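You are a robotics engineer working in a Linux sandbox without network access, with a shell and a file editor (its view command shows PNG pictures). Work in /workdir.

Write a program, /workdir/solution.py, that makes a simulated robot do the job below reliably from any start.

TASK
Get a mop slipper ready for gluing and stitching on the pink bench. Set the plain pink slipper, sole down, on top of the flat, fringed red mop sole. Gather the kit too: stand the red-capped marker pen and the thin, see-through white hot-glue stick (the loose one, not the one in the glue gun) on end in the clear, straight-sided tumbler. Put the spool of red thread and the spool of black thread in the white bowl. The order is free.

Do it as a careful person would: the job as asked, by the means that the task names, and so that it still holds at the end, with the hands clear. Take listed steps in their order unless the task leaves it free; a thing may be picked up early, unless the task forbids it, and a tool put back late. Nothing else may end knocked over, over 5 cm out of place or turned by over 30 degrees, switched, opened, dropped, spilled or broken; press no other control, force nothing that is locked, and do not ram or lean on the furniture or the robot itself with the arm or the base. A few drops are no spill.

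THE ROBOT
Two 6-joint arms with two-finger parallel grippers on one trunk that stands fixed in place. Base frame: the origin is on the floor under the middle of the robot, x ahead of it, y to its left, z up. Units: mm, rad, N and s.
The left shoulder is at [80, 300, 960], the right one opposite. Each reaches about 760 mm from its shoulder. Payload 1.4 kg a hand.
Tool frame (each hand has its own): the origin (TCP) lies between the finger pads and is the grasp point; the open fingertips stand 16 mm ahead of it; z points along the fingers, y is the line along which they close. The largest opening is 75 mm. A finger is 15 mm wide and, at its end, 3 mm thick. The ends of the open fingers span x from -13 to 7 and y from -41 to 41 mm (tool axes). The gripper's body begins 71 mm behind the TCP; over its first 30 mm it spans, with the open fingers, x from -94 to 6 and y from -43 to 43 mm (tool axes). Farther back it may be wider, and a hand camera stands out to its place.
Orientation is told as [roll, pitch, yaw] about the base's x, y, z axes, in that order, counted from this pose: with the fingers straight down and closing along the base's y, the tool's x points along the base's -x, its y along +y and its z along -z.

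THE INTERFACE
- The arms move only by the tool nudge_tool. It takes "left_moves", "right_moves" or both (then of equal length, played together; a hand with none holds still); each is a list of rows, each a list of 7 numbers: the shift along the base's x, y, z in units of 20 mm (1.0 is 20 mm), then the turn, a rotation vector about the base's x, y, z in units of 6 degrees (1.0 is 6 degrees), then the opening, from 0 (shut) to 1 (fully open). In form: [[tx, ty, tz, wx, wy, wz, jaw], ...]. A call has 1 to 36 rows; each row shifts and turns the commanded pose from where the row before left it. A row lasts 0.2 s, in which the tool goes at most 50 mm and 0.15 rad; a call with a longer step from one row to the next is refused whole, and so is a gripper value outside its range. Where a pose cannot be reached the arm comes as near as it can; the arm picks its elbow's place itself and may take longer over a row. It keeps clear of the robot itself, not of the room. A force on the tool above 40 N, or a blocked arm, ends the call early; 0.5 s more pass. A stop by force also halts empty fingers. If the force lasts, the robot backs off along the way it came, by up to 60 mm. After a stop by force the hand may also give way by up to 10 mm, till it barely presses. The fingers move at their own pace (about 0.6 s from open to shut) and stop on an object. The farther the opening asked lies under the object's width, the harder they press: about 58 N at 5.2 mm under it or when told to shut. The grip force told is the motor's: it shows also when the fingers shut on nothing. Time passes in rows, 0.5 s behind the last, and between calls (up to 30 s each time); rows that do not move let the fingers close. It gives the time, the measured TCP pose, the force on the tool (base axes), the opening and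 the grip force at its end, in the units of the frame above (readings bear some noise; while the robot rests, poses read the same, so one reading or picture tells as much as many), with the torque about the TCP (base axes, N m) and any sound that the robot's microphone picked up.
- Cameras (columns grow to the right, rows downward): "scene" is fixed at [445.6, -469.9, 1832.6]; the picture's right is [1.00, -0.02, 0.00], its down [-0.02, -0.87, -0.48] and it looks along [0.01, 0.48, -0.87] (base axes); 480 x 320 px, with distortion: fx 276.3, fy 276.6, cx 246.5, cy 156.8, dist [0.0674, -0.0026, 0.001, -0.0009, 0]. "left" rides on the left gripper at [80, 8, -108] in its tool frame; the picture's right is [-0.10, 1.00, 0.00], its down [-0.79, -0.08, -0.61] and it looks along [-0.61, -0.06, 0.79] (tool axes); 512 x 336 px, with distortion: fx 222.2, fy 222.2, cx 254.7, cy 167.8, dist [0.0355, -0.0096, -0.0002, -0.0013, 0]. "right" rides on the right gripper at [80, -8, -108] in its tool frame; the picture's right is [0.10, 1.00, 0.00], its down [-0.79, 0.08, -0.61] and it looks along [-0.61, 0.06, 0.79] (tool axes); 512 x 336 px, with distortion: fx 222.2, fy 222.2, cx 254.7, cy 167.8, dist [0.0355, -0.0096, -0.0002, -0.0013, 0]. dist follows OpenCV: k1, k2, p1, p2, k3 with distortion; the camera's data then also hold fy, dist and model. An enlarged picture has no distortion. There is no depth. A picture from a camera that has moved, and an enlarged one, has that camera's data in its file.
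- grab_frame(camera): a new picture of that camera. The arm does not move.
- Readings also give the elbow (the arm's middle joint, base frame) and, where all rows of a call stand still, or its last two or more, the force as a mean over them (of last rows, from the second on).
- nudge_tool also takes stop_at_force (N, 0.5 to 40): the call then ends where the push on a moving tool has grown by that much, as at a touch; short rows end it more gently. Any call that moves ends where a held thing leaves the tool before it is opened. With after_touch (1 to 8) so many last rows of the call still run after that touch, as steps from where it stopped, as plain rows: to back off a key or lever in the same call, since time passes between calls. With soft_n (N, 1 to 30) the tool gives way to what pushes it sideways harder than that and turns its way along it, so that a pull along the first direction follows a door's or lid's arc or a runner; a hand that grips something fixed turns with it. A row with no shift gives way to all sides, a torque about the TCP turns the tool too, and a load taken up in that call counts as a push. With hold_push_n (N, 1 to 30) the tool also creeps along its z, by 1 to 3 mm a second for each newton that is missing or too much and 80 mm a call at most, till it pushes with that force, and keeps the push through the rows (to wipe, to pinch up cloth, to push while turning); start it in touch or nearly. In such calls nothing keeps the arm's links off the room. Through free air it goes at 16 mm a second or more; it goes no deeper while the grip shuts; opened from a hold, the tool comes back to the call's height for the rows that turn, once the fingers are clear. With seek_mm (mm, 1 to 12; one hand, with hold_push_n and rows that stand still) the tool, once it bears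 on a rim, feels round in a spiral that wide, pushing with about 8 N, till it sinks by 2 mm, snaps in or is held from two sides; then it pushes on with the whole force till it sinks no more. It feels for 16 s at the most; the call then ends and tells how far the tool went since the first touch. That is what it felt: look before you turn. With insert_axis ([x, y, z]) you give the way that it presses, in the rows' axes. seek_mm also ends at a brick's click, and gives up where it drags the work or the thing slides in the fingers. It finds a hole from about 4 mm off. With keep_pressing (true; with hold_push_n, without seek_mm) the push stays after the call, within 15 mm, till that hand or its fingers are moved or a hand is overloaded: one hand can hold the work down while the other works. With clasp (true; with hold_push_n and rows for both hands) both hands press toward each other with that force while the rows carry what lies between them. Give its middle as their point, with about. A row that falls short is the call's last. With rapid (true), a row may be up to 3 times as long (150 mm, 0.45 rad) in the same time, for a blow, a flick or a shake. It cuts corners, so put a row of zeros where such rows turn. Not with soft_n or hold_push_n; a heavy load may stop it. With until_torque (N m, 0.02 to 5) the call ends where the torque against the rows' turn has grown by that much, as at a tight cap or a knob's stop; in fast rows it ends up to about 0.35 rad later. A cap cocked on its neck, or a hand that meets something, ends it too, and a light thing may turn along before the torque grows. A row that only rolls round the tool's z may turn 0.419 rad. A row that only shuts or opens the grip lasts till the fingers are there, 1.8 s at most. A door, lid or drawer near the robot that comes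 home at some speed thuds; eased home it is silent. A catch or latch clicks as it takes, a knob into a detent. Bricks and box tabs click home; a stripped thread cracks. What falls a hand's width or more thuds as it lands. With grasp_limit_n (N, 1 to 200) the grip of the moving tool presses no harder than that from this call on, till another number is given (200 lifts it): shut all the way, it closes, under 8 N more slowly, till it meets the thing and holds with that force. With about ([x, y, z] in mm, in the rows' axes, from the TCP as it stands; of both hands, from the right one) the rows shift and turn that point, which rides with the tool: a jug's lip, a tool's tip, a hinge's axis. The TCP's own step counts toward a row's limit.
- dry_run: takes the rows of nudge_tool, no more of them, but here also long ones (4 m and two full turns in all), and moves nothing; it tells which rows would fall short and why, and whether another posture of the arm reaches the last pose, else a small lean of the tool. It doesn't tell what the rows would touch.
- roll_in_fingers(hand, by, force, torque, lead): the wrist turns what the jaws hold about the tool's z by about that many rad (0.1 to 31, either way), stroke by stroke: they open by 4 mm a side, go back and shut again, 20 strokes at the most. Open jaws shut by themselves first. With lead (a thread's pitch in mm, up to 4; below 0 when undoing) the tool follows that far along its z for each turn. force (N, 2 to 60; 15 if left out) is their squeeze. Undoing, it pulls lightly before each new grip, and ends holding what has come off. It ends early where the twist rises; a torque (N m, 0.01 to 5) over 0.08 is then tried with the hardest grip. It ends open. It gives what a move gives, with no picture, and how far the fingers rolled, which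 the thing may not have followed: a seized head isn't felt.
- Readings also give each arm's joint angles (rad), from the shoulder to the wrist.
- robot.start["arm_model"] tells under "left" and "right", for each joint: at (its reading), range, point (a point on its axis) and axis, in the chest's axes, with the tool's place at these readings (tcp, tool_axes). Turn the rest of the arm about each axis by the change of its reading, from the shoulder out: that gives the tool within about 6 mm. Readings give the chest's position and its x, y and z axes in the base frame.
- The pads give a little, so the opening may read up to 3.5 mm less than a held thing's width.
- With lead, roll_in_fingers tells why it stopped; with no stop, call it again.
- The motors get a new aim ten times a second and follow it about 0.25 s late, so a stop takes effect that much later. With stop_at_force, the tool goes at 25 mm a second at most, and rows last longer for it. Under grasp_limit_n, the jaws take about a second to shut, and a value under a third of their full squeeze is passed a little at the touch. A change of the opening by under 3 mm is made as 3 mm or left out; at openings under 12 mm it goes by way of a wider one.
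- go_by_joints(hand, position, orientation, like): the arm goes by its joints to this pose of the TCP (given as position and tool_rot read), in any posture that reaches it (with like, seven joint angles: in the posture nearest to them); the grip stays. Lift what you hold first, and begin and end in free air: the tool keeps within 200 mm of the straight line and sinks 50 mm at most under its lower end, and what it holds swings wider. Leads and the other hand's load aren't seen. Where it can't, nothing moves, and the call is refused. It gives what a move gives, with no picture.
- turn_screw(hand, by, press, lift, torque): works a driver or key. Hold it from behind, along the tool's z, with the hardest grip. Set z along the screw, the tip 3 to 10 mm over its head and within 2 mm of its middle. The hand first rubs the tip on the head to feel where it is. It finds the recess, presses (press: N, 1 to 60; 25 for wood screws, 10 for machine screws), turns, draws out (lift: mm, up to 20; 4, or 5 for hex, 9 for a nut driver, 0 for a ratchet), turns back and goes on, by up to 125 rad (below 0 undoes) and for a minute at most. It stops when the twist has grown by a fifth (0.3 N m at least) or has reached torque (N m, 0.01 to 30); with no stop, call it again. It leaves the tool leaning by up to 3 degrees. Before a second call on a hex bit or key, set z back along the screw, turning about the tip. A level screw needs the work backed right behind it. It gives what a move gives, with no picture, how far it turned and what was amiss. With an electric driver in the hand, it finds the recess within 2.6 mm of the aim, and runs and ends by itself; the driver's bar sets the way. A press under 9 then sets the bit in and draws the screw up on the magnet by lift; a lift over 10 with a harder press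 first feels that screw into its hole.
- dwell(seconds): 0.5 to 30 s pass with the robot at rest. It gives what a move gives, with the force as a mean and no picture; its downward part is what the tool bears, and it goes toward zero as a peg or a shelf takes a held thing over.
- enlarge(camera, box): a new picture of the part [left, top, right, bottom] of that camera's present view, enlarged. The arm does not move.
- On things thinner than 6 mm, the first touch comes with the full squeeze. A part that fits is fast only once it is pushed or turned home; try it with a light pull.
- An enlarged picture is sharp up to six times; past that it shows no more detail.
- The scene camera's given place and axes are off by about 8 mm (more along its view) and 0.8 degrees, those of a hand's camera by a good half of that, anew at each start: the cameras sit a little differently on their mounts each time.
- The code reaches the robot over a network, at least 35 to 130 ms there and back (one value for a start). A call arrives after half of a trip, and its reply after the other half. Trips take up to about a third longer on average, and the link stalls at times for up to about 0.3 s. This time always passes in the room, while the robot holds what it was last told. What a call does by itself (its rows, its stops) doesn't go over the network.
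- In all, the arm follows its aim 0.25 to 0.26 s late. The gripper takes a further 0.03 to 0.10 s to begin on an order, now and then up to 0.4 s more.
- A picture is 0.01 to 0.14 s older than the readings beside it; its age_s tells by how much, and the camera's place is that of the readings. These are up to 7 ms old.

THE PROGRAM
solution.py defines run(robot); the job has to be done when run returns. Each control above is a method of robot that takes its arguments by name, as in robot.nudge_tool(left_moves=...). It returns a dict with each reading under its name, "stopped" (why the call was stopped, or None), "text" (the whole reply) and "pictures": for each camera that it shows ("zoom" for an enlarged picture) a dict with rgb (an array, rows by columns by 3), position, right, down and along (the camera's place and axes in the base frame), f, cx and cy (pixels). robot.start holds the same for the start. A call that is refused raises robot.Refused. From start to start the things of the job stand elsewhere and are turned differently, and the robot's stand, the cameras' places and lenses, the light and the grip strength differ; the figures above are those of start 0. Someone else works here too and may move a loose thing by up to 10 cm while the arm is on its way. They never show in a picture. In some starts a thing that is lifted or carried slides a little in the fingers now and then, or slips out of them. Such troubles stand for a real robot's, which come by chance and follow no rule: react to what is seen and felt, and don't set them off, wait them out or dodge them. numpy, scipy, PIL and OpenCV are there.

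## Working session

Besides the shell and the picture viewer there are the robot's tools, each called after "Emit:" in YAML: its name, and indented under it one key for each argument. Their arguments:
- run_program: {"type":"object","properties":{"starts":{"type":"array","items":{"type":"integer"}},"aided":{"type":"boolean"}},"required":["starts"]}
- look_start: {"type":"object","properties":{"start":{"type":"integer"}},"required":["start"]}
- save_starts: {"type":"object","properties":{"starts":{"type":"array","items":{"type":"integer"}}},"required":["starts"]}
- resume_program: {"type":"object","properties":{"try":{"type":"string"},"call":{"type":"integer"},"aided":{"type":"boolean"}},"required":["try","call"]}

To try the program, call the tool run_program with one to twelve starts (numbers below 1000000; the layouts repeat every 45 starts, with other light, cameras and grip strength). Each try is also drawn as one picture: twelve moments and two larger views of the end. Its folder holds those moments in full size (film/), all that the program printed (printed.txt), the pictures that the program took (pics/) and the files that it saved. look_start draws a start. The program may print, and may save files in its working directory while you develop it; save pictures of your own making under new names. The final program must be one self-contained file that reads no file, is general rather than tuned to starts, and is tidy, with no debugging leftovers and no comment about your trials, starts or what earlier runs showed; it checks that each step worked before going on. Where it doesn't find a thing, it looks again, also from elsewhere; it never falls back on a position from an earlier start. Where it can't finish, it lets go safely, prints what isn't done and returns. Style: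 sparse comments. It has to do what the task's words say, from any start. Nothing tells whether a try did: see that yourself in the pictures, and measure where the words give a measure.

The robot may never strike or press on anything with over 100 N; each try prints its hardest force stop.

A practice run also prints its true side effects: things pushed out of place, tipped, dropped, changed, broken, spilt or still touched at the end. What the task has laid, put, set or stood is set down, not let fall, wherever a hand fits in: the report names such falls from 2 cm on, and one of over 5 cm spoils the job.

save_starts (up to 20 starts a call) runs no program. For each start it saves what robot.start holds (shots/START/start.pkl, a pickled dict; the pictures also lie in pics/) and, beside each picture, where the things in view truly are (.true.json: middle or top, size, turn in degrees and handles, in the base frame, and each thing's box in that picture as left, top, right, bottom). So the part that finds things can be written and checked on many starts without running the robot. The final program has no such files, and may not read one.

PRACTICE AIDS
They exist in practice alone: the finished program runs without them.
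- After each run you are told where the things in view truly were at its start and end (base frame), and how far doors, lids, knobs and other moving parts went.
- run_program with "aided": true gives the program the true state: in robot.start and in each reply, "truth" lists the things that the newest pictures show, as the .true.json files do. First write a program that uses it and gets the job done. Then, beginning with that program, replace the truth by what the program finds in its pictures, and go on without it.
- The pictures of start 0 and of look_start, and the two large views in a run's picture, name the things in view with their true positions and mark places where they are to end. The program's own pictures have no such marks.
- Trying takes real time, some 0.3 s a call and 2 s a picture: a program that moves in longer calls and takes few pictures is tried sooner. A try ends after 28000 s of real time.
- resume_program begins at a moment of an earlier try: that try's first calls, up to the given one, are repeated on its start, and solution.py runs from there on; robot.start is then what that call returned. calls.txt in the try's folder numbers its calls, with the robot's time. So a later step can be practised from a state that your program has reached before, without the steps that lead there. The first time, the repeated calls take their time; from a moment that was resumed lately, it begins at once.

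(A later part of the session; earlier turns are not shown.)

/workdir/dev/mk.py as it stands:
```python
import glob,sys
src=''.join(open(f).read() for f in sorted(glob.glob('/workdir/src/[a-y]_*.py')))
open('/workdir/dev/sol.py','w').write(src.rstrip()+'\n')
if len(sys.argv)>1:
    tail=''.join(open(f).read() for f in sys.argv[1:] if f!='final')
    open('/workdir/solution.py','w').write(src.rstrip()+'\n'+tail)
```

```bash
cd /workdir; cat src/c_vision.py
```

```text
# ---------------------------------------------------------------- seeing

def gripper_parts(gap):
    """Corners and padding of the fingers, the body and the camera, in the tool's axes."""
    finger = np.array([(7, 0, 16), (-7, 0, 16), (7, 3, 16), (-7, 3, 16), (7, 0, -65), (7, 28, -65), (-66, 0, -65),
                       (-66, 12, -65)]) + gap / 2 * Y
    body = grid((-94, 7), (-48, 48), (-58, -90)).T
    return [(finger, 0), (finger * [1, -1, 1], 0), (body, 0), (grid((-43.,), (0,), (-100, -190)).T, 38),
            (np.array([(0., 0, -112), (80, 0, -108)]), 22)]


def camera_pose(picture):
    return pose(picture['position'], np.array([picture['right'], picture['down'], picture['along']]).T)


class View:
    """One picture, with the best knowledge of where it was taken from."""

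    def __init__(self, picture, camera):
        self.camera, self.rgb = camera, np.float32(picture['rgb'])
        self.told = self.pose = camera_pose(picture)
        self.f = np.array([picture['f'], picture.get('fy', picture['f'])])
        self.centre = np.array([picture['cx'], picture['cy']])
        self.dist = np.array(picture.get('dist', np.zeros(5)), float)
        self.size = np.array(self.rgb.shape[1::-1])
        self.plain = self.joints = None
        self.robot = np.zeros(self.rgb.shape[:2], np.uint8)
        self.slopes = {}

    def pixels(self, local):
        depth = local[..., 2:]
        xy = np.where(depth > 10, local[..., :2] / np.maximum(depth, 10), 9)
        if self.dist.any():
            k1, k2, p1, p2, _ = self.dist
            x, y = xy[..., 0], xy[..., 1]
            r2 = np.minimum(x * x + y * y, 2.5)
            xy = xy * (1 + k1 * r2 + k2 * r2 * r2 + 2 * p1 * y + 2 * p2 * x)[..., None] + r2[..., None] * [p2, p1]
        return xy * self.f + self.centre

    def project(self, points, T=None):
        T = self.pose if T is None else T
        return self.pixels((points - T[..., None, :3, 3]) @ T[..., :3, :3])

    def scale(self, point):
        return self.f[0] / max((point - self.pose[:3, 3]) @ self.pose[:3, 2], 50)

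    def inside(self, uv):
        return ((uv > 3) & (uv < self.size - 4)).all(-1)

    @staticmethod
    def sample(image, uv):
        if not uv.size:
            return np.zeros(uv.shape[:-1] + image.shape[2:], image.dtype)
        maps = np.float32(uv).reshape(-1, uv.shape[-2], 2)
        values = cv2.remap(image, maps, None, cv2.INTER_LINEAR, borderMode=cv2.BORDER_CONSTANT)
        return values.reshape(uv.shape[:-1] + image.shape[2:])

    def tint(self, points):
        """The redness and the brightness of the picture at some points, as multiples of the bench's."""
        colour = self.sample(self.rgb, self.project(points)) / self.plain + 1e-3
        return colour[:, 0] / colour[:, 1:].mean(1), colour.max(1)

    def paint(self, image, points, padding, value):
        ahead = points[(points - self.pose[:3, 3]) @ self.pose[:3, 2] > 12]
        if len(ahead):
            hull = cv2.convexHull(np.int32(self.project(ahead).clip(-3000, 3000)))
            cv2.fillConvexPoly(image, hull, value)
            cv2.polylines(image, [hull], True, value, int(2 * padding * self.scale(ahead.mean(0))) + 3)

    def edges(self, shape, T):
        """The edge points of a shape: their places, pixels, normals in the picture and colour steps."""
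        eye = apply(inv(T), self.pose[:3, 3])[0]
        points, tangents, weights = shape.edges(eye)
        points = apply(T, points)
        uv = self.project(points)
        along = unit(self.project(points + .2 * tangents @ T[:3, :3].T) - uv)
        steep = not shape.steepness or eye[2] - shape.height > shape.steepness * norm(eye[:2])
        lit = steep & (points[:, 2] > BENCH + shape.shadow)
        return points[lit], uv[lit], along[lit, ::-1] * [1, -1], weights[lit]

    def shows(self, points, uv, cover):
        against_bench = unit(self.pose[:3, 3] - points)[:, 2] > .15
        return self.inside(uv) & against_bench & (self.sample(cover, uv) <= np.clip(points[:, 2] - BENCH, 0, 250))

    def response(self, uv, normals, weights, blur):
        """The share of the expected colour step that is found across each edge point."""
        blur = round(max(blur, .8) * 2.5) / 2.5
        if blur not in self.slopes:
            smooth = cv2.GaussianBlur(self.rgb, (0, 0), blur) / self.plain
            gain = np.sqrt(2 * np.pi * (blur ** 2 + 1)) / 8
            self.slopes = dict(list(self.slopes.items())[-1:])
            self.slopes[blur] = [cv2.Sobel(smooth, -1, dx, 1 - dx, scale=gain) for dx in (1, 0)]
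        return sum(np.einsum('...kc,kc->...k', self.sample(slope, uv), np.float32(weights * normals[:, [i]]))
                   for i, slope in enumerate(self.slopes[blur]))

    def outline(self, shape, T, cover):
        """The edge points of a shape that this view should show, and how many it has in all."""
        points, uv, normals, weights = self.edges(shape, T)
        shown = self.shows(points, uv, cover)
        return points[shown], uv[shown], normals[shown], weights[shown], len(points)

    def support(self, shape, T, cover, blur=0):
        """How well the picture bears out a pose, and the share of the outline that it shows."""
        points, uv, normals, weights, count = self.outline(shape, T, cover)
        if len(points) < 4:
            return 0.0, 0.0
        found = self.response(uv, normals, weights, max(blur, 1.5 * shape.rough) * self.scale(T[:3, 3]))
        return agreement(found).mean(), len(points) / count

    def match(self, shape, T, cover, window):
        """Nearest true edges: model points, pixels per mm of motion, offsets in pixels, and their spread."""
        points, uv, normals, weights, _ = self.outline(shape, T, cover)
        if len(points) < 4:
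            return np.zeros((0, 3)), np.zeros((0, 3)), np.zeros(0), np.zeros(0)
        rough = shape.rough * self.scale(T[:3, 3])
        window = window + rough
        offsets = np.linspace(-window, window, 21)
        found = self.response(uv + offsets[:, None, None] * normals, normals, weights, max(rough, window / 5))
        peak = (found[1:-1] >= found[:-2]) & (found[1:-1] > found[2:])
        best = 1 + np.argmax(peak * np.minimum(found, 1.2)[1:-1] * np.exp(-(offsets[1:-1, None] / window) ** 2), 0)
        a, b, c = (found[best + k, np.arange(len(uv))] for k in (-1, 0, 1))
        offset = offsets[best] + window / 20 * (a - c) / np.minimum(a - 2 * b + c, -1e-6)
        slope = np.stack([((self.project(points + axis) - uv) * normals).sum(1) for axis in np.eye(3)], 1)
        good = (b > .25) & (b >= a) & (b > c)
        return points[good], slope[good], offset[good], np.hypot(.5, rough) / np.minimum(b[good] / .6, 1)

    def guesses(self, shape, spots, cover, count=3):
        """The (x, y, yaw) among the spots at which the shape fits the picture best."""
        middle = spots + Z * shape.cloud[:, 2].mean()
        spots = spots[self.inside(self.project(middle))]
        if shape.seed and len(spots):
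            height, colour = shape.seed
            tinted = (cv2.GaussianBlur(self.rgb, (0, 0), 1) / self.plain - PLAIN) @ contrast(colour, PLAIN) > .3
            column, row = np.int32(self.project(spots + height * Z).round().clip(0, self.size - 1)).T
            spots = spots[(tinted | ((cover > height) & (cover < 254)))[row, column]]
        found = []
        blocks = (spots[:, :2] // (.25 * (self.pose[2, 3] - BENCH) + 30)) @ [1, 100]
        for block in np.unique(blocks):
            some = spots[blocks == block]
            middle = some.mean(0)
            moves = np.float32((some - middle) @ self.pose[:3, :3])[:, None]
            scores = np.zeros((len(shape.yaws), len(some)))
            for k, yaw in enumerate(shape.yaws):
                points, _, normals, weights = self.edges(shape, pose(middle, turn(Z, yaw)))
                if len(points) < 8:
                    continue
                uv = self.pixels(np.float32(apply(inv(self.pose), points)) + moves)
                shown = self.shows(points, uv, cover)
                votes = agreement(self.response(uv, normals, weights, .45 * shape.step * self.scale(middle)))
                scores[k] = (votes * shown).sum(1) / (.7 * shown.sum(1) + .3 * len(points))
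            found.append(np.c_[scores.max(0), some[:, :2], shape.yaws[scores.argmax(0)]])
        found = np.vstack(found + [np.zeros((0, 4))])
        best = []
        while len(found) and len(best) < count:
            best.append(found[found[:, 0].argmax()])
            found = found[norm(found[:, 1:3] - best[-1][1:3], axis=1) > 4 * shape.step]
        return [b for b in best if b[0] > .25]


def agreement(response):
    return np.clip(response / .55, -1, 1) * np.clip(2.2 - .4 * np.abs(response), .3, 1)


def fingertip(bright, near):
    """The pixel at the top of the dark finger in a window round the expected one."""
    corner = np.int32(near) - 26
    window = cv2.resize(bright[corner[1]:corner[1] + 70, corner[0]:corner[0] + 52], None, fx=4, fy=4,
                        interpolation=cv2.INTER_CUBIC)
    level = np.percentile(window, [5, 60]) @ [.7, .3]
    for _ in range(2):
        dark = cv2.morphologyEx(np.uint8(window < level), cv2.MORPH_OPEN, np.ones((5, 5)))
        count, labels, stats, _ = cv2.connectedComponentsWithStats(dark)
        if count < 2:
            return near + 100
        rows, columns = np.nonzero(labels == 1 + stats[1:, cv2.CC_STAT_AREA].argmax())
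        top = rows.min()
        middle = int(columns[rows < top + 10].mean())
        behind = window[max(0, top - 14):max(1, top - 6), max(0, middle - 10):middle + 10]
        level = (np.median(behind) + np.median(window[rows, columns][rows < top + 50])) / 2
    return corner + (np.c_[columns, rows][rows < top + 12].mean(0) + .5) / 4 - .5


def robust_step(J, offset, spread, information, deviation, window):
    """One Gauss-Newton step against a Gaussian prior, with stray edges weighed down."""
    step = np.zeros(len(deviation))
    for width in (window, window / 2, window / 4):
        weight = 1 / (1 + ((offset - J @ step) / np.maximum(spread, width)) ** 2) / (2.5 * spread) ** 2
        H = information + J.T @ (J * weight[:, None])
        step = np.linalg.solve(H, J.T @ (weight * offset) - information @ deviation)
    return step, H


def twist_rows(points, slope, pivot):
    return np.c_[slope, np.cross(points - pivot, slope)]


def polish(shape, T, freedom, views, covers, pivot=None):
    """Refines a pose within some twists (columns, one spread each). Gives its support and the pose."""
    pivot = T[:3, 3] if pivot is None else pivot
    deviation, now = np.zeros(freedom.shape[1]), T
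    for window in (1.5 * shape.step, shape.step, 2, 1.5):
        matches = [v.match(shape, now, c, max(2, window * v.scale(pivot))) for v, c in zip(views, covers)]
        points, slope, offset, spread = map(np.concatenate, zip(*matches))
        J = twist_rows(points, slope, pivot) @ freedom
        deviation += robust_step(J, offset, spread, np.eye(len(deviation)), deviation, window)[0]
        twist = freedom @ deviation
        now = shifted(about(T, pivot, turn(twist[3:])), twist[:3])
    support, share = np.array([v.support(shape, now, c) for v, c in zip(views, covers)]).T
    return support @ share / max(share.sum() + .12, .6) * min(share.max() / .35, 1), now


class Thing:
    def __init__(self, name, slot):
        self.name, self.slot, self.shape = name, slice(slot, slot + 3), SHAPES[name][0]
        self.proof = {'glue stick': .68, 'tumbler': .36}.get(name, .55)     # the support that a sighting needs
        self.known = False      # it lies in the open and its place is in the map
        self.stowed = None      # its pose in the bowl or the tumbler, from the middle of that vessel
        self.done = self.doubted = False
        self.tries = self.searches = 0


class Map:
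    """One Kalman filter over the places of the things and the errors of the cameras and arms."""
    SLOTS = {'scene': slice(0, 6), 'left': slice(6, 24), 'right': slice(24, 42)}
    # Per arm: six joint offsets, three more that show only at full stretch, a shift, and its camera's twist.
    ARM_SPREAD = np.r_[rad([.4, .2, .15, 3, 2, 2.6, 1.3, .7, .7]), 1, 1, 1, 4.5, 4.5, 4.5, rad([.4, .4, .4])]
    JITTER = {'scene': np.r_[.1, .1, .1, rad([.01] * 3)], 'hand': np.r_[1.2, 1.2, 1.2, rad([.3] * 3)]}
    UNKNOWN = np.array([15, 15, .3])

    def __init__(self, start):
        self.things = {name: Thing(name, 42 + 3 * k) for k, name in enumerate(SHAPES)}
        self.x = np.zeros(42 + 3 * len(SHAPES))
        for hand, side in SIDE.items():
            self.x[self.SLOTS[hand]][6:9] = rad([.7 * side, 1.0, -.2])
        self.P = np.diag(np.r_[9, 9, 13, rad([.7] * 3), self.ARM_SPREAD, self.ARM_SPREAD,
                               np.tile(self.UNKNOWN, len(SHAPES))] ** 2)
        self.mount = {h: inv(read_pose(start, h)) @ camera_pose(start['pictures'][h]) for h in SIDE}
        self.home = {h: ik(h, read_pose(start, h))[0] for h in SIDE}
        self.front = 420.0      # the bench's near edge

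    def known(self, but=()):
        return [t for t in self.things.values() if t.known and t not in but]

    def place(self, thing, x=None):
        return on_bench(*(self.x if x is None else x)[thing.slot])

    def contents(self, vessel):
        clouds = [apply(t.stowed, t.shape.cloud) for t in self.things.values()
                  if t.stowed is not None and GOALS[t.name] == vessel.name]
        return np.vstack(clouds + [np.zeros((0, 3))]) + self.place(vessel)[:3, 3]

    def put(self, thing, shape, place, spread):
        thing.shape, thing.known, thing.searches = shape, True, 0
        thing.doubted &= norm(place[:2, 3] - self.x[thing.slot][:2]) < 15
        self.x[thing.slot] = *place[:2, 3], np.arctan2(place[1, 0], place[0, 0])
        self.P[thing.slot, :] = self.P[:, thing.slot] = 0
        self.loosen(thing, spread)

    def loosen(self, thing, mm):
        self.P[thing.slot, thing.slot] += np.diag([mm, mm, mm / 60]) ** 2

    def offsets(self, hand, q, x):
        """The true joint angles less their readings q. The TCP's error is evened out as far as the posture allows."""
        error, home = x[self.SLOTS[hand]], self.home[hand]
        fixed, hidden = error[:6], np.r_[error[6:9], 0, 0, 0]
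        at = fk(hand, np.array([home, home + fixed]))[:, :3, 3]
        J = jacobian(hand, q + fixed + hidden) * np.repeat([1, 750], 3)[:, None]
        Jt = np.swapaxes(J, -1, -2)
        evened = np.linalg.solve(Jt @ J + 160 * np.eye(6), Jt[..., :3] @ (at[0] - at[1] + error[9:12])[:, None])[..., 0]
        evened = (evened - hidden) * .17 / np.maximum(norm(evened - hidden, axis=-1, keepdims=True), .17)
        return fixed + hidden + evened + sag(q) - sag(home)

    def tool(self, hand, q, x=None):
        """Where the fingers truly are when the joints read q."""
        return fk(hand, q + self.offsets(hand, q, self.x if x is None else x))

    def joints(self, hand, T, rounds=4):
        """The readings at which the fingers truly are at T, and the reach left over in mm."""
        true, spare = ik(hand, T)
        q = true - self.x[self.SLOTS[hand]][:6]
        for _ in range(rounds):
            q = true - self.offsets(hand, bent(q, .12), self.x)
        return bent(q, .03), np.minimum(spare, 64 * q[..., 2] * np.abs(q[..., 2]))

    def eye(self, view, x):
        error = x[self.SLOTS[view.camera]]
        if view.camera == 'scene':
            return twisted(view.told, error)
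        return self.tool(view.camera, view.joints, x) @ twisted(self.mount[view.camera], error[12:])

    def eye_slopes(self, view, x):
        A, T = np.zeros((6, len(x))), self.eye(view, x)
        for k in range(len(x))[self.SLOTS[view.camera]]:
            A[:, k] = twist_between(T, self.eye(view, x + 1e-4 * (np.arange(len(x)) == k))) / 1e-4
        return A

    def cover(self, view, but, x=None):
        """Per pixel, the height of the tallest thing that may hide what lies there."""
        cover = np.zeros_like(view.robot)
        for thing in sorted(self.known([but]), key=lambda t: t.shape.cloud[:, 2].max()):
            cloud = thing.shape.cloud
            view.paint(cover, apply(self.place(thing, x), cloud), 1, int(cloud[:, 2].max()))
        return np.maximum(cover, view.robot)

    def rough_turns(self, view, covariance):
        """Twists of a poorly known camera that bring the outlines near their edges."""
        blank = np.zeros_like(view.robot)
        parts = [view.outline(t.shape, self.place(t), blank) for t in self.known()]
        points, _, normals, weights = (np.concatenate(p) for p in list(zip(*parts))[:4])
        if len(points) < 20:
            return [np.zeros(6)]
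        rng = np.random.default_rng(0)

        def scores(twists, blur):
            uv = view.project(points, twisted(view.pose, twists))
            return (agreement(view.response(uv, normals, weights, blur)) * (view.sample(view.robot, uv) == 0)).sum(1)

        twists = rng.multivariate_normal(np.zeros(6), 1.5 * covariance, 2500)
        twists = twists[np.argsort(-scores(twists, 4))[:24]]
        for share, blur in ((.25, 3), (.12, 2), (.06, 2)):
            tries = twists[:, None] + share * rng.multivariate_normal(np.zeros(6), covariance, (len(twists), 60))
            found = scores(tries.reshape(-1, 6), blur).reshape(len(twists), -1)
            twists = tries[np.arange(len(twists)), found.argmax(1)][np.argsort(-found.max(1))[:len(twists) // 2]]
        return twists

    def adjust(self, view, things, covariance, start, windows):
        n = len(self.x)
        information, deviation = np.linalg.inv(covariance), start
        A = np.c_[self.eye_slopes(view, self.x), np.eye(6)]
        H, covers = information, None
        for window in windows + (None,):
            x = self.x + deviation[:n]
            view.pose = twisted(self.eye(view, x), deviation[n:])
            covers = covers or {t: self.cover(view, t, x) for t in things}
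            if window is None or not things:
                break
            rows = []
            for thing in things:
                T = self.place(thing, x)
                points, slope, offset, spread = view.match(thing.shape, T, covers[thing], window)
                J = -twist_rows(points, slope, view.pose[:3, 3]) @ A
                J[:, thing.slot] = twist_rows(points, slope, T[:3, 3])[:, [0, 1, 5]] * [1, 1, len(thing.shape.yaws) > 1]
                rows.append((J, offset, spread))
            step, H = robust_step(*map(np.concatenate, zip(*rows)), information, deviation, window)
            deviation = deviation + step
        return deviation, H, {t: view.support(t.shape, self.place(t, x), covers[t]) for t in things}

    def fuse(self, view):
        """Takes a picture into the map. Gives each known thing's support and shown share."""
        n = len(self.x)
        for thing in self.known():
            self.loosen(thing, .3)
        covariance = np.zeros((n + 6, n + 6))
        covariance[:n, :n] = self.P
        covariance[n:, n:] = np.diag(self.JITTER['scene' if view.camera == 'scene' else 'hand'] ** 2)
        view.pose = self.eye(view, self.x)
        A = np.c_[self.eye_slopes(view, self.x), np.eye(6)]
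        doubt = A @ covariance @ A.T
        starts = [np.zeros(n + 6)]
        if view.camera != 'scene' and np.sqrt(np.diag(doubt) @ np.repeat([1, 400 ** 2], 3)) > 10 and self.known():
            starts = [covariance @ A.T @ np.linalg.solve(doubt, twist) for twist in self.rough_turns(view, doubt)]
        fits = [self.adjust(view, self.known(), covariance, start, (8, 5, 3, 2)) for start in starts]
        deviation, _, seen = max(fits, key=lambda fit: sum(s * share for s, share in fit[2].values()))
        good = [t for t, (support, share) in seen.items() if support > min(.5, t.proof) and share > .2]
        deviation, H, better = self.adjust(view, good, covariance, deviation * bool(good), (3, 2, 2))
        self.x = self.x + deviation[:n]
        self.P = np.linalg.inv(H)[:n, :n]
        return {**seen, **better}

    def fuse_fingertips(self, views, gap):
        """Fixes a hand camera's place on its mount by where the open fingertips show."""
        view = views[0]
        slots = np.arange(len(self.x))[self.SLOTS[view.camera]][12:]
        tips = np.array([(3.9, side * (gap / 2 + 1.75), 13.4) for side in (-1, 1)])

        def expected(twist):
            return view.project(tips, twisted(self.mount[view.camera], twist)).ravel()

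        bright = np.max([v.rgb.max(2) for v in views], 0)
        now = expected(self.x[slots])
        miss = np.concatenate([fingertip(bright, uv) for uv in now.reshape(2, 2)]) - now
        H = np.zeros((4, len(self.x)))
        H[:, slots] = np.array([(expected(self.x[slots] + 1e-4 * e) - now) / 1e-4 for e in np.eye(6)]).T
        S = np.linalg.inv(H @ self.P @ H.T + .6 ** 2 * np.eye(4))
        if miss @ S @ miss < 25:
            gain = self.P @ H.T @ S
            self.x, self.P = self.x + gain @ miss, self.P - gain @ H @ self.P

    def find_front(self, view):
        """Finds the bench's near edge, where the picture brightens most along x."""
        xs = np.arange(420, 540, 2)
        uv = view.project(grid(xs, np.arange(-450, 500, 15), (BENCH,)).T.reshape(len(xs), -1, 3))
        light = np.median(view.sample(view.rgb[..., 0], uv), 1)
        self.front = xs[np.argmax(light[6:] - light[:-6]) + 3]

    def overlaps(self, thing, shape, place):
        cloud = apply(on_bench(*place), shape.cloud[::3])
        for other in self.known([thing]):
            if {thing.name, other.name} == {'slipper', 'mop sole'}:
                continue
            low = other.shape.cloud[other.shape.cloud[:, 2] < cloud[:, 2].max() - BENCH + other.shape.rest + 8]
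            hull = cv2.convexHull(np.float32(apply(self.place(other), low)[:, :2]))
            if np.mean([cv2.pointPolygonTest(hull, tuple(p), True) > 2 for p in cloud[:, :2]]) > .25:
                return True
        return False

    def search(self, thing, views, within):
        """The best (support, shape, place) for a thing within some distance of its last place."""
        covers = [self.cover(view, thing) for view in views]
        best = (0.0, None, None)
        for shape in SHAPES[thing.name]:
            spots = grid(np.arange(self.front - 4, 860, shape.step), np.arange(-570, 640, shape.step), (BENCH,)).T
            spots = spots[norm(spots[:, :2] - self.x[thing.slot][:2], axis=1) < within]
            if thing.name == 'slipper':
                mop = self.things['mop sole']
                on_mop = mop.known & (norm(spots[:, :2] - self.x[mop.slot][:2], axis=1) < 75)
                spots = spots[on_mop == bool(shape.rest)]
            guesses = [g for view, cover in zip(views, covers) for g in view.guesses(shape, spots, cover)]
            guesses = [g for g in sorted(guesses, key=lambda g: -g[0]) if not self.overlaps(thing, shape, g[1:])]
            guesses = [g[1:] for g in guesses[:4]]
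            if isinstance(shape, Convex):
                guesses += [g + np.pi * Z for g in guesses[:1]]
            freedom = np.eye(6)[:, [0, 1, 5]] * self.UNKNOWN * [1, 1, len(shape.yaws) > 1]
            for guess in guesses:
                support, place = polish(shape, on_bench(*guess), freedom, views, covers)
                if support > best[0]:
                    best = (support, shape, place)
        return best

    def in_hand(self, thing, tool, grip, view):
        """The support and grip of a held pen, which may have pivoted or slid between the pads."""
        pivot = apply(tool, 8 * Z)[0]
        freedom = np.c_[np.eye(6)[:, :3] * 3, np.r_[np.zeros((3, 2)), tool[:3, 1:3] * rad([4, 1])]]
        cover = view.robot * (view.robot == 255)
        fits = []
        for angle in rad(np.arange(-80, 81, 4)):
            T = about(tool @ grip, pivot, turn(tool[:3, 1], angle))
            support, T = polish(ON_END[thing.name], T, freedom, [view], [cover], pivot)
            fits.append((support - .15 * abs(angle), inv(tool) @ T))
        return max(fits, key=lambda fit: fit[0])

    def in_tumbler(self, thing, view):
        """The support and pose of a pen that stands in the tumbler."""
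        shape, centre = ON_END[thing.name], self.place(self.things['tumbler'])[:3, 3]
        # The rim and the walls are left out, and so is the marker's lower half, which reflections hide.
        cover = np.maximum(view.robot, 60 * (thing.name == 'marker'))
        rim = view.project(arc(110, 34.5, 0, np.pi, PLAIN, SMOKY)[0] + centre)
        walls = cv2.convexHull(np.int32(view.project(self.things['tumbler'].shape.cloud + centre).round()))
        for line, width in ((np.int32(rim.round()), 5), (walls, 9)):
            cv2.polylines(cover, [line], True, 255, int(width * view.scale(centre)) + 1)
        spots = np.vstack([r * turn(Z, np.arange(n) * 2 * np.pi / n) @ X for r, n in ((0, 1), (.5, 7), (1, 20))])
        poses = []
        for foot, top in product(spots * (30 - shape.radius) + 9 * Z, spots * (33 - shape.radius) + 100 * Z):
            up = unit(top - foot)
            for way in (1, -1)[:1 + (len(shape.sections) > 1)]:
                poses.append(pose(centre + foot + shape.half * up, aligned(X, way * up)) @ pose(-shape.radius * Z))

        def extent(T):
            return np.sqrt(norm(np.diff(view.project(apply(T, np.array([X, -X]))), axis=0)))

        cap = grid(np.arange(24, 64, 3), (0,), (shape.radius,)).T

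        def red_cap(T):
            return .2 * np.mean(view.tint(apply(T, cap))[0] > 1.22) if thing.name == 'marker' else 0

        poses.sort(key=lambda T: -(np.prod(view.support(shape, T, cover, 2)) + red_cap(T) / 2) * extent(T))
        fits = [polish(shape, T, np.diag([3, 3, 1, .04, .04, .04]), [view], [cover]) for T in poses[:8]]
        return max([(support + red_cap(T), T) for support, T in fits], key=lambda fit: fit[0] * extent(fit[1]))

    def in_bowl(self, thing, view):
        """The support and pose of a spool in the bowl, by the patch of its thread's colour."""
        spots = grid(np.arange(-56, 57, 1.5), np.arange(-56, 57, 1.5), (25,)).T
        spots = spots[norm(spots[:, :2], axis=1) < 56] + self.place(self.things['bowl'])[:3, 3]
        redness, light = view.tint(spots)
        like = redness > 1.22 if thing.name == 'red spool' else (redness < .9) & (light < .42 * np.median(light))
        found = spots[like & view.shows(spots, view.project(spots), view.robot)]
        return min(len(found) / 110, 1), pose(np.median(found if len(found) else spots, 0) - 17 * Z)

    def in_place(self, thing, view, expected=False):
        """Whether a thing is seen where it belongs; a glimpse will do where it is expected."""
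        goal = self.things[GOALS[thing.name]]
        if goal.name == 'mop sole':
            T = inv(self.place(goal)) @ self.place(thing)
            return goal.known and thing.known and norm(T[:2, 3]) < 25 and abs(T[1, 0]) < .2
        if thing.known or not goal.known:
            return False
        support, T = (self.in_bowl if goal.name == 'bowl' else self.in_tumbler)(thing, view)
        if support < (.65 if thing.stowed is None else .15 if expected else .42):
            return False
        thing.stowed = shifted(T, -self.place(goal)[:3, 3])
        return True
```

```bash
cd /workdir; cp -r src src_bak5; cd dev; python3 mk.py final; cd ..; wc solution.py; awk 'length>120' solution.py | wc -l; grep -nE "open\(|pickle|truth|print\(" solution.py; python3 -m pyflakes solution.py 2>&1 | head; md5sum solution.py; cp solution.py solution_030.py.bak; cat dev/f.py
```

```text
 1635 10406 83391 solution.py
0
1635:            print(f'Not done: the {thing.name} is not in its place ({GOALS[thing.name]}).')
python3.13: No module named pyflakes
e1d3ef32d12f5617e2a20b8a3816d769  solution.py
"""tile of the program's last close-ups (mop, bowl, tumbler) for each try of a run"""
import sys,glob,cv2,numpy as np
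rows=[]
D=sorted(glob.glob('/workdir/runs/%s_*'%sys.argv[1]),key=lambda d:int(d.split('start')[-1]))
for d in D:
    Z=sorted(glob.glob(d+'/pics/*_zoom.png'),key=lambda f:int(f.split('/')[-1].split('_')[0]))[-5:]
    ims=[cv2.imread(Z[k]) for k in (0,2,4)]
    ims=[cv2.resize(ims[0][:,80:400],(190,190),interpolation=cv2.INTER_AREA),cv2.resize(ims[1][70:250,150:330],(190,190)),cv2.resize(ims[2][80:270,145:335],(190,190))]
    im=np.hstack(ims);cv2.putText(im,d.split('start')[-1],(3,16),0,.6,(255,255,0),2);rows.append(im)
rows+=[rows[0]*0]*(len(rows)%2)
cv2.imwrite('a.png',np.vstack([np.hstack(rows[i:i+2]) for i in range(0,len(rows),2)]))
```

Emit:
run_program:
  starts: [4050,4051,4052,4053,4054,4055,4056,4057,4058,4059,4060,4061]

```text
start 4050: the program ran to its end; ended at 355 s after 196 calls; force stops 0; side effects: none; picture: runs/030_start4050/film.png
truly, at the start (base frame, mm): thread spool middle [632.0, -146.0, 821.0], turned -132.0 degrees; white bowl middle [646.0, 20.0, 831.0], turned -93.0 degrees; thread spool middle [533.0, -158.0, 821.0], turned 48.0 degrees; glue stick middle [495.0, -76.0, 803.0], turned 118.0 degrees; tumbler middle [589.0, -334.0, 855.0], turned -174.0 degrees; marker pen middle [501.0, -317.0, 809.0], turned -83.0 degrees; right-foot plain slipper middle [562.0, 221.0, 834.0], turned -9.0 degrees; mop sole middle [599.0, 494.0, 808.0], turned 83.0 degrees; craft drawer middle [670.0, 300.0, 673.0], slid to 0.0 (shut 0.0, open 340.0); mending drawer middle [670.0, -233.0, 673.0], slid to 0.0 (shut 0.0, open 340.0)
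truly, at the end (base frame, mm): thread spool middle [668.0, 23.0, 828.0], turned -130.0 degrees; white bowl middle [646.0, 20.0, 831.0], turned -93.0 degrees; thread spool middle [635.0, 14.0, 828.0], turned 79.0 degrees; glue stick middle [602.0, -330.0, 856.0], turned 48.0 degrees; tumbler middle [589.0, -334.0, 855.0], turned -174.0 degrees; marker pen middle [581.0, -329.0, 877.0], turned -18.0 degrees; right-foot plain slipper middle [594.0, 495.0, 850.0], turned 84.0 degrees; mop sole middle [599.0, 494.0, 808.0], turned 83.0 degrees
truly, parts that move: craft drawer slides from 0 (shut) to 340 (open) mm: 0 at the start, 0 to 0 on the way, 0 at the end; mending drawer slides from 0 (shut) to 340 (open) mm: 0 at the start, 0 to 0 on the way, 0 at the end; glue gun trigger slides from 0 (shut) to 14 (open) mm: -0 at the start, -0 to -0 on the way, -0 at the end; glue gun switch slides from 0 (shut) to 12 (open) mm: 0 at the start, 0 to 0 on the way, 0 at the end; loaded glue stick slides from 0 (shut) to 80 (open) mm: 0 at the start, 0 to 0 on the way, 0 at the end

start 4051: the program ran to its end; ended at 336 s after 194 calls; force stops 0; side effects: none; picture: runs/030_start4051/film.png
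truly, at the start (base frame, mm): thread spool middle [730.0, -237.0, 821.0], turned -134.0 degrees; white bowl middle [583.0, -58.0, 831.0], turned -86.0 degrees; thread spool middle [619.0, -237.0, 821.0], turned -105.0 degrees; glue stick middle [523.0, -211.0, 803.0], turned 150.0 degrees; tumbler middle [624.0, -368.0, 855.0], turned -164.0 degrees; marker pen middle [508.0, -399.0, 809.0], turned 127.0 degrees; right-foot plain slipper middle [600.0, 111.0, 834.0], turned 0.0 degrees; mop sole middle [681.0, 343.0, 808.0], turned -162.0 degrees; mending drawer middle [670.0, -333.0, 673.0], slid to 0.0 (shut 0.0, open 340.0); craft drawer middle [670.0, 200.0, 673.0], slid to 0.0 (shut 0.0, open 340.0)
truly, at the end (base frame, mm): thread spool middle [597.0, -52.0, 828.0], turned -134.0 degrees; white bowl middle [583.0, -58.0, 831.0], turned -86.0 degrees; thread spool middle [563.0, -69.0, 830.0], turned -87.0 degrees; glue stick middle [630.0, -365.0, 851.0], turned -82.0 degrees; tumbler middle [624.0, -368.0, 855.0], turned -164.0 degrees; marker pen middle [618.0, -371.0, 876.0], turned -3.0 degrees; right-foot plain slipper middle [681.0, 342.0, 850.0], turned 18.0 degrees; mop sole middle [681.0, 343.0, 808.0], turned -162.0 degrees
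truly, parts that move: mending drawer slides from 0 (shut) to 340 (open) mm: 0 at the start, 0 to 0 on the way, 0 at the end; craft drawer slides from 0 (shut) to 340 (open) mm: 0 at the start, 0 to 0 on the way, 0 at the end; glue gun trigger slides from 0 (shut) to 14 (open) mm: -0 at the start, -0 to -0 on the way, -0 at the end; glue gun switch slides from 0 (shut) to 12 (open) mm: 0 at the start, 0 to 0 on the way, 0 at the end; loaded glue stick slides from 0 (shut) to 80 (open) mm: 0 at the start, 0 to 0 on the way, 0 at the end

start 4052: the program ran to its end; ended at 337 s after 184 calls; force stops 0; side effects: none; picture: runs/030_start4052/film.png
truly, at the start (base frame, mm): thread spool middle [647.0, -151.0, 821.0], turned 23.0 degrees; white bowl middle [590.0, -20.0, 831.0], turned 0.0 degrees; thread spool middle [580.0, -171.0, 821.0], turned 176.0 degrees; glue stick middle [540.0, -160.0, 803.0], turned 90.0 degrees; tumbler middle [653.0, -289.0, 855.0], turned -131.0 degrees; marker pen middle [617.0, -415.0, 809.0], turned 145.0 degrees; right-foot plain slipper middle [647.0, 135.0, 834.0], turned 175.0 degrees; mop sole middle [687.0, 431.0, 808.0], turned 4.0 degrees; mending drawer middle [720.0, -283.0, 673.0], slid to 0.0 (shut 0.0, open 340.0); craft drawer middle [720.0, 250.0, 673.0], slid to 0.0 (shut 0.0, open 340.0)
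truly, at the end (base frame, mm): thread spool middle [605.0, -15.0, 828.0], turned 37.0 degrees; white bowl middle [590.0, -20.0, 831.0], turned 0.0 degrees; thread spool middle [572.0, -30.0, 828.0], turned -167.0 degrees; glue stick middle [665.0, -288.0, 855.0], turned -145.0 degrees; tumbler middle [653.0, -289.0, 855.0], turned -131.0 degrees; marker pen middle [637.0, -281.0, 877.0], turned 171.0 degrees; right-foot plain slipper middle [684.0, 425.0, 850.0], turned -176.0 degrees; mop sole middle [688.0, 431.0, 808.0], turned 4.0 degrees
truly, parts that move: mending drawer slides from 0 (shut) to 340 (open) mm: 0 at the start, 0 to 0 on the way, 0 at the end; craft drawer slides from 0 (shut) to 340 (open) mm: 0 at the start, 0 to 0 on the way, 0 at the end; glue gun trigger slides from 0 (shut) to 14 (open) mm: -0 at the start, -0 to -0 on the way, -0 at the end; glue gun switch slides from 0 (shut) to 12 (open) mm: 0 at the start, 0 to 0 on the way, 0 at the end; loaded glue stick slides from 0 (shut) to 80 (open) mm: 0 at the start, 0 to 0 on the way, 0 at the end

start 4053: the program ran to its end; ended at 352 s after 178 calls; force stops 0; side effects: none; picture: runs/030_start4053/film.png
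truly, at the start (base frame, mm): thread spool middle [672.0, -73.0, 821.0], turned -13.0 degrees; white bowl middle [518.0, 38.0, 831.0], turned 170.0 degrees; thread spool middle [521.0, -202.0, 821.0], turned 106.0 degrees; tumbler middle [686.0, -191.0, 855.0], turned -34.0 degrees; marker pen middle [529.0, -299.0, 809.0], turned -28.0 degrees; right-foot plain slipper middle [577.0, 202.0, 834.0], turned -178.0 degrees; mop sole middle [617.0, 423.0, 808.0], turned 31.0 degrees; craft drawer middle [670.0, 300.0, 673.0], slid to 0.0 (shut 0.0, open 340.0); mending drawer middle [670.0, -233.0, 673.0], slid to 0.0 (shut 0.0, open 340.0)
truly, at the end (base frame, mm): thread spool middle [534.0, 52.0, 828.0], turned 4.0 degrees; white bowl middle [518.0, 38.0, 831.0], turned 170.0 degrees; thread spool middle [503.0, 28.0, 828.0], turned 130.0 degrees; tumbler middle [686.0, -191.0, 855.0], turned -34.0 degrees; marker pen middle [674.0, -189.0, 877.0], turned -115.0 degrees; right-foot plain slipper middle [618.0, 417.0, 850.0], turned -149.0 degrees; mop sole middle [617.0, 423.0, 808.0], turned 31.0 degrees
truly, parts that move: craft drawer slides from 0 (shut) to 340 (open) mm: 0 at the start, 0 to 0 on the way, 0 at the end; mending drawer slides from 0 (shut) to 340 (open) mm: 0 at the start, 0 to 0 on the way, 0 at the end; glue gun trigger slides from 0 (shut) to 14 (open) mm: -0 at the start, -0 to -0 on the way, -0 at the end; glue gun switch slides from 0 (shut) to 12 (open) mm: 0 at the start, 0 to 0 on the way, 0 at the end

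start 4054: the program ran to its end; ended at 329 s after 184 calls; force stops 0; side effects: none; picture: runs/030_start4054/film.png
truly, at the start (base frame, mm): thread spool middle [767.0, -121.0, 821.0], turned 149.0 degrees; white bowl middle [630.0, 0.0, 831.0], turned 166.0 degrees; thread spool middle [560.0, -135.0, 821.0], turned -133.0 degrees; glue stick middle [504.0, -206.0, 803.0], turned 180.0 degrees; tumbler middle [638.0, -196.0, 855.0], turned 169.0 degrees; marker pen middle [645.0, -320.0, 809.0], turned 0.0 degrees; right-foot plain slipper middle [600.0, 161.0, 834.0], turned 0.0 degrees; mop sole middle [637.0, 417.0, 808.0], turned -170.0 degrees; mending drawer middle [670.0, -283.0, 673.0], slid to 0.0 (shut 0.0, open 340.0); craft drawer middle [670.0, 250.0, 673.0], slid to 0.0 (shut 0.0, open 340.0)
truly, at the end (base frame, mm): thread spool middle [621.0, -20.0, 828.0], turned -173.0 degrees; white bowl middle [630.0, 0.0, 831.0], turned 166.0 degrees; thread spool middle [650.0, 9.0, 828.0], turned -124.0 degrees; glue stick middle [638.0, -218.0, 858.0], turned -79.0 degrees; tumbler middle [638.0, -196.0, 855.0], turned 169.0 degrees; marker pen middle [629.0, -183.0, 876.0], turned -30.0 degrees; right-foot plain slipper middle [633.0, 419.0, 850.0], turned 11.0 degrees; mop sole middle [638.0, 416.0, 808.0], turned -170.0 degrees
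truly, parts that move: mending drawer slides from 0 (shut) to 340 (open) mm: 0 at the start, 0 to 0 on the way, 0 at the end; craft drawer slides from 0 (shut) to 340 (open) mm: 0 at the start, 0 to 0 on the way, 0 at the end; glue gun trigger slides from 0 (shut) to 14 (open) mm: -0 at the start, -0 to -0 on the way, -0 at the end; loaded glue stick slides from 0 (shut) to 80 (open) mm: 0 at the start, 0 to 0 on the way, 0 at the end; glue gun switch slides from 0 (shut) to 12 (open) mm: 0 at the start, 0 to 0 on the way, 0 at the end

start 4055: the program ran to its end; ended at 308 s after 182 calls; force stops 0; side effects: none; picture: runs/030_start4055/film.png
truly, at the start (base frame, mm): thread spool middle [754.0, -139.0, 821.0], turned 37.0 degrees; white bowl middle [597.0, -22.0, 831.0], turned 89.0 degrees; thread spool middle [635.0, -253.0, 821.0], turned 178.0 degrees; glue stick middle [490.0, -116.0, 803.0], turned 1.0 degrees; tumbler middle [732.0, -218.0, 855.0], turned -83.0 degrees; marker pen middle [502.0, -349.0, 809.0], turned 5.0 degrees; right-foot plain slipper middle [557.0, 144.0, 834.0], turned -1.0 degrees; mop sole middle [752.0, 342.0, 808.0], turned -170.0 degrees; mending drawer middle [670.0, -283.0, 673.0], slid to 0.0 (shut 0.0, open 340.0); craft drawer middle [670.0, 250.0, 673.0], slid to 0.0 (shut 0.0, open 340.0)
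truly, at the end (base frame, mm): thread spool middle [575.0, -24.0, 830.0], turned 60.0 degrees; white bowl middle [597.0, -22.0, 831.0], turned 89.0 degrees; thread spool middle [613.0, -12.0, 828.0], turned -139.0 degrees; glue stick middle [734.0, -209.0, 854.0], turned 108.0 degrees; tumbler middle [732.0, -218.0, 855.0], turned -83.0 degrees; marker pen middle [723.0, -219.0, 876.0], turned 7.0 degrees; right-foot plain slipper middle [750.0, 341.0, 850.0], turned 10.0 degrees; mop sole middle [752.0, 342.0, 808.0], turned -170.0 degrees
truly, parts that move: mending drawer slides from 0 (shut) to 340 (open) mm: 0 at the start, 0 to 0 on the way, 0 at the end; craft drawer slides from 0 (shut) to 340 (open) mm: 0 at the start, 0 to 0 on the way, 0 at the end; glue gun trigger slides from 0 (shut) to 14 (open) mm: -0 at the start, -0 to -0 on the way, -0 at the end; loaded glue stick slides from 0 (shut) to 80 (open) mm: 0 at the start, 0 to 0 on the way, 0 at the end

start 4056: the program ran to its end; ended at 309 s after 179 calls; force stops 0; side effects: none; picture: runs/030_start4056/film.png
truly, at the start (base frame, mm): thread spool middle [630.0, -121.0, 821.0], turned -5.0 degrees; white bowl middle [541.0, 14.0, 831.0], turned 4.0 degrees; thread spool middle [568.0, -236.0, 821.0], turned -34.0 degrees; glue stick middle [521.0, -183.0, 803.0], turned 14.0 degrees; tumbler middle [673.0, -217.0, 855.0], turned -143.0 degrees; marker pen middle [611.0, -368.0, 809.0], turned -76.0 degrees; right-foot plain slipper middle [600.0, 161.0, 834.0], turned 0.0 degrees; mop sole middle [713.0, 373.0, 808.0], turned 0.0 degrees; mending drawer middle [670.0, -283.0, 673.0], slid to 0.0 (shut 0.0, open 340.0); craft drawer middle [670.0, 250.0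, 673.0], slid to 0.0 (shut 0.0, open 340.0)
truly, at the end (base frame, mm): thread spool middle [556.0, 21.0, 828.0], turned 44.0 degrees; white bowl middle [541.0, 14.0, 831.0], turned 4.0 degrees; thread spool middle [538.0, -2.0, 828.0], turned 31.0 degrees; glue stick middle [681.0, -213.0, 855.0], turned 51.0 degrees; tumbler middle [673.0, -217.0, 855.0], turned -143.0 degrees; marker pen middle [665.0, -211.0, 877.0], turned 27.0 degrees; right-foot plain slipper middle [709.0, 377.0, 850.0], turned 1.0 degrees; mop sole middle [714.0, 372.0, 808.0], turned 0.0 degrees
truly, parts that move: mending drawer slides from 0 (shut) to 340 (open) mm: 0 at the start, 0 to 0 on the way, 0 at the end; craft drawer slides from 0 (shut) to 340 (open) mm: 0 at the start, 0 to 0 on the way, 0 at the end; glue gun trigger slides from 0 (shut) to 14 (open) mm: -0 at the start, -0 to -0 on the way, -0 at the end; glue gun switch slides from 0 (shut) to 12 (open) mm: 0 at the start, 0 to 0 on the way, 0 at the end; loaded glue stick slides from 0 (shut) to 80 (open) mm: 0 at the start, 0 to 0 on the way, 0 at the end

start 4057: the program ran to its end; ended at 323 s after 180 calls; force stops 0; side effects: none; picture: runs/030_start4057/film.png
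truly, at the start (base frame, mm): thread spool middle [711.0, 0.0, 821.0], turned -50.0 degrees; white bowl middle [562.0, 42.0, 831.0], turned -93.0 degrees; thread spool middle [626.0, -176.0, 821.0], turned 39.0 degrees; glue stick middle [538.0, -98.0, 803.0], turned 138.0 degrees; tumbler middle [545.0, -228.0, 855.0], turned 60.0 degrees; marker pen middle [500.0, -337.0, 809.0], turned 152.0 degrees; right-foot plain slipper middle [614.0, 215.0, 834.0], turned 3.0 degrees; mop sole middle [583.0, 484.0, 808.0], turned -179.0 degrees; craft drawer middle [670.0, 300.0, 673.0], slid to 0.0 (shut 0.0, open 340.0); mending drawer middle [670.0, -233.0, 673.0], slid to 0.0 (shut 0.0, open 340.0)
truly, at the end (base frame, mm): thread spool middle [583.0, 36.0, 828.0], turned -43.0 degrees; white bowl middle [562.0, 42.0, 831.0], turned -93.0 degrees; thread spool middle [540.0, 42.0, 828.0], turned 76.0 degrees; tumbler middle [545.0, -228.0, 855.0], turned 61.0 degrees; marker pen middle [545.0, -219.0, 877.0], turned -24.0 degrees; right-foot plain slipper middle [581.0, 480.0, 850.0], turned 0.0 degrees; mop sole middle [583.0, 484.0, 808.0], turned -179.0 degrees
truly, parts that move: craft drawer slides from 0 (shut) to 340 (open) mm: 0 at the start, 0 to 0 on the way, 0 at the end; mending drawer slides from 0 (shut) to 340 (open) mm: 0 at the start, 0 to 0 on the way, 0 at the end; glue gun trigger slides from 0 (shut) to 14 (open) mm: -0 at the start, -0 to -0 on the way, -0 at the end; glue gun switch slides from 0 (shut) to 12 (open) mm: 0 at the start, 0 to 0 on the way, 0 at the end

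start 4058: the program ran to its end; ended at 346 s after 184 calls; force stops 0; side effects: none; picture: runs/030_start4058/film.png
truly, at the start (base frame, mm): thread spool middle [739.0, -226.0, 821.0], turned 150.0 degrees; white bowl middle [540.0, -20.0, 831.0], turned 0.0 degrees; thread spool middle [645.0, -236.0, 821.0], turned 137.0 degrees; glue stick middle [490.0, -160.0, 803.0], turned 90.0 degrees; tumbler middle [680.0, -367.0, 855.0], turned -96.0 degrees; marker pen middle [523.0, -299.0, 809.0], turned 87.0 degrees; right-foot plain slipper middle [565.0, 143.0, 834.0], turned 173.0 degrees; mop sole middle [623.0, 372.0, 808.0], turned 153.0 degrees; mending drawer middle [670.0, -283.0, 673.0], slid to 0.0 (shut 0.0, open 340.0); craft drawer middle [670.0, 250.0, 673.0], slid to 0.0 (shut 0.0, open 340.0)
truly, at the end (base frame, mm): thread spool middle [555.0, -12.0, 828.0], turned 174.0 degrees; white bowl middle [540.0, -20.0, 831.0], turned 0.0 degrees; thread spool middle [526.0, -29.0, 828.0], turned 161.0 degrees; tumbler middle [680.0, -367.0, 855.0], turned -96.0 degrees; marker pen middle [691.0, -362.0, 877.0], turned 19.0 degrees; right-foot plain slipper middle [620.0, 371.0, 850.0], turned 154.0 degrees; mop sole middle [623.0, 372.0, 808.0], turned 153.0 degrees
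truly, parts that move: mending drawer slides from 0 (shut) to 340 (open) mm: 0 at the start, 0 to 0 on the way, 0 at the end; craft drawer slides from 0 (shut) to 340 (open) mm: 0 at the start, 0 to 0 on the way, 0 at the end; glue gun trigger slides from 0 (shut) to 14 (open) mm: -0 at the start, -0 to -0 on the way, -0 at the end; loaded glue stick slides from 0 (shut) to 80 (open) mm: 0 at the start, 0 to 0 on the way, 0 at the end; glue gun switch slides from 0 (shut) to 12 (open) mm: 0 at the start, 0 to 0 on the way, 0 at the end

start 4059: the program ran to its end; ended at 341 s after 192 calls; force stops 0; side effects: none; picture: runs/030_start4059/film.png
truly, at the start (base frame, mm): thread spool middle [756.0, -96.0, 821.0], turned 135.0 degrees; white bowl middle [710.0, 33.0, 831.0], turned -159.0 degrees; thread spool middle [534.0, -147.0, 821.0], turned -25.0 degrees; glue stick middle [538.0, -43.0, 803.0], turned -68.0 degrees; tumbler middle [774.0, -225.0, 855.0], turned 124.0 degrees; marker pen middle [553.0, -372.0, 809.0], turned 63.0 degrees; right-foot plain slipper middle [733.0, 231.0, 834.0], turned 178.0 degrees; mop sole middle [742.0, 443.0, 808.0], turned -162.0 degrees; craft drawer middle [720.0, 300.0, 673.0], slid to 0.0 (shut 0.0, open 340.0); mending drawer middle [720.0, -233.0, 673.0], slid to 0.0 (shut 0.0, open 340.0)
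truly, at the end (base frame, mm): thread spool middle [697.0, 19.0, 828.0], turned 157.0 degrees; white bowl middle [710.0, 33.0, 831.0], turned -159.0 degrees; thread spool middle [728.0, 27.0, 828.0], turned -4.0 degrees; glue stick middle [780.0, -214.0, 856.0], turned 83.0 degrees; tumbler middle [774.0, -225.0, 855.0], turned 124.0 degrees; marker pen middle [764.0, -223.0, 877.0], turned -73.0 degrees; right-foot plain slipper middle [734.0, 441.0, 850.0], turned -162.0 degrees; mop sole middle [742.0, 443.0, 808.0], turned -162.0 degrees
truly, parts that move: craft drawer slides from 0 (shut) to 340 (open) mm: 0 at the start, 0 to 0 on the way, 0 at the end; mending drawer slides from 0 (shut) to 340 (open) mm: 0 at the start, 0 to 0 on the way, 0 at the end; glue gun trigger slides from 0 (shut) to 14 (open) mm: -0 at the start, -0 to -0 on the way, -0 at the end; glue gun switch slides from 0 (shut) to 12 (open) mm: 0 at the start, 0 to 0 on the way, 0 at the end

start 4060: the program ran to its end; ended at 347 s after 180 calls; force stops 0; side effects: none; picture: runs/030_start4060/film.png
truly, at the start (base frame, mm): thread spool middle [690.0, -223.0, 821.0], turned 80.0 degrees; white bowl middle [573.0, -51.0, 831.0], turned 6.0 degrees; thread spool middle [717.0, -123.0, 821.0], turned 129.0 degrees; glue stick middle [564.0, -224.0, 803.0], turned -160.0 degrees; tumbler middle [602.0, -347.0, 855.0], turned -55.0 degrees; marker pen middle [587.0, -479.0, 809.0], turned 56.0 degrees; right-foot plain slipper middle [650.0, 111.0, 834.0], turned 0.0 degrees; mop sole middle [652.0, 367.0, 808.0], turned -11.0 degrees; mending drawer middle [720.0, -333.0, 673.0], slid to 0.0 (shut 0.0, open 340.0); craft drawer middle [720.0,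 200.0, 673.0], slid to 0.0 (shut 0.0, open 340.0)
truly, at the end (base frame, mm): thread spool middle [590.0, -45.0, 828.0], turned 99.0 degrees; white bowl middle [573.0, -51.0, 831.0], turned 6.0 degrees; thread spool middle [553.0, -47.0, 828.0], turned 91.0 degrees; glue stick middle [601.0, -338.0, 855.0], turned -100.0 degrees; tumbler middle [602.0, -347.0, 855.0], turned -55.0 degrees; marker pen middle [613.0, -346.0, 877.0], turned 5.0 degrees; right-foot plain slipper middle [650.0, 366.0, 850.0], turned -13.0 degrees; mop sole middle [652.0, 366.0, 808.0], turned -11.0 degrees
truly, parts that move: mending drawer slides from 0 (shut) to 340 (open) mm: 0 at the start, 0 to 0 on the way, 0 at the end; craft drawer slides from 0 (shut) to 340 (open) mm: 0 at the start, 0 to 0 on the way, 0 at the end; glue gun trigger slides from 0 (shut) to 14 (open) mm: -0 at the start, -0 to -0 on the way, -0 at the end; glue gun switch slides from 0 (shut) to 12 (open) mm: 0 at the start, 0 to 0 on the way, 0 at the end; loaded glue stick slides from 0 (shut) to 80 (open) mm: 0 at the start, 0 to 0 on the way, 0 at the end

start 4061: the program ran to its end; ended at 401 s after 220 calls; force stops 0; side effects: none; picture: runs/030_start4061/film.png
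truly, at the start (base frame, mm): thread spool middle [561.0, -92.0, 821.0], turned 169.0 degrees; white bowl middle [682.0, -22.0, 831.0], turned -105.0 degrees; thread spool middle [581.0, -158.0, 821.0], turned 134.0 degrees; glue stick middle [560.0, -252.0, 803.0], turned -61.0 degrees; tumbler middle [777.0, -187.0, 855.0], turned -178.0 degrees; marker pen middle [585.0, -393.0, 809.0], turned -38.0 degrees; right-foot plain slipper middle [650.0, 161.0, 834.0], turned 0.0 degrees; mop sole middle [698.0, 322.0, 808.0], turned 0.0 degrees; mending drawer middle [720.0, -283.0, 673.0], slid to 0.0 (shut 0.0, open 340.0); craft drawer middle [720.0, 250.0, 673.0], slid to 0.0 (shut 0.0, open 340.0)
truly, at the end (base frame, mm): thread spool middle [703.0, -13.0, 828.0], turned -175.0 degrees; white bowl middle [682.0, -22.0, 831.0], turned -105.0 degrees; thread spool middle [675.0, -24.0, 828.0], turned 146.0 degrees; tumbler middle [777.0, -187.0, 855.0], turned -178.0 degrees; marker pen middle [782.0, -201.0, 876.0], turned -31.0 degrees; right-foot plain slipper middle [699.0, 327.0, 850.0], turned 0.0 degrees; mop sole middle [700.0, 320.0, 808.0], turned 0.0 degrees
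truly, parts that move: mending drawer slides from 0 (shut) to 340 (open) mm: 0 at the start, 0 to 0 on the way, 0 at the end; craft drawer slides from 0 (shut) to 340 (open) mm: 0 at the start, 0 to 0 on the way, 0 at the end; glue gun trigger slides from 0 (shut) to 14 (open) mm: -0 at the start, -0 to -0 on the way, -0 at the end; glue gun switch slides from 0 (shut) to 12 (open) mm: 0 at the start, 0 to 0 on the way, 0 at the end; loaded glue stick slides from 0 (shut) to 80 (open) mm: 0 at the start, 0 to 0 on the way, 0 at the end
```

```bash
cd /workdir/dev; python3 f.py 030; cat ../runs/030_*/printed.txt | head
```

```text
(no output)
```

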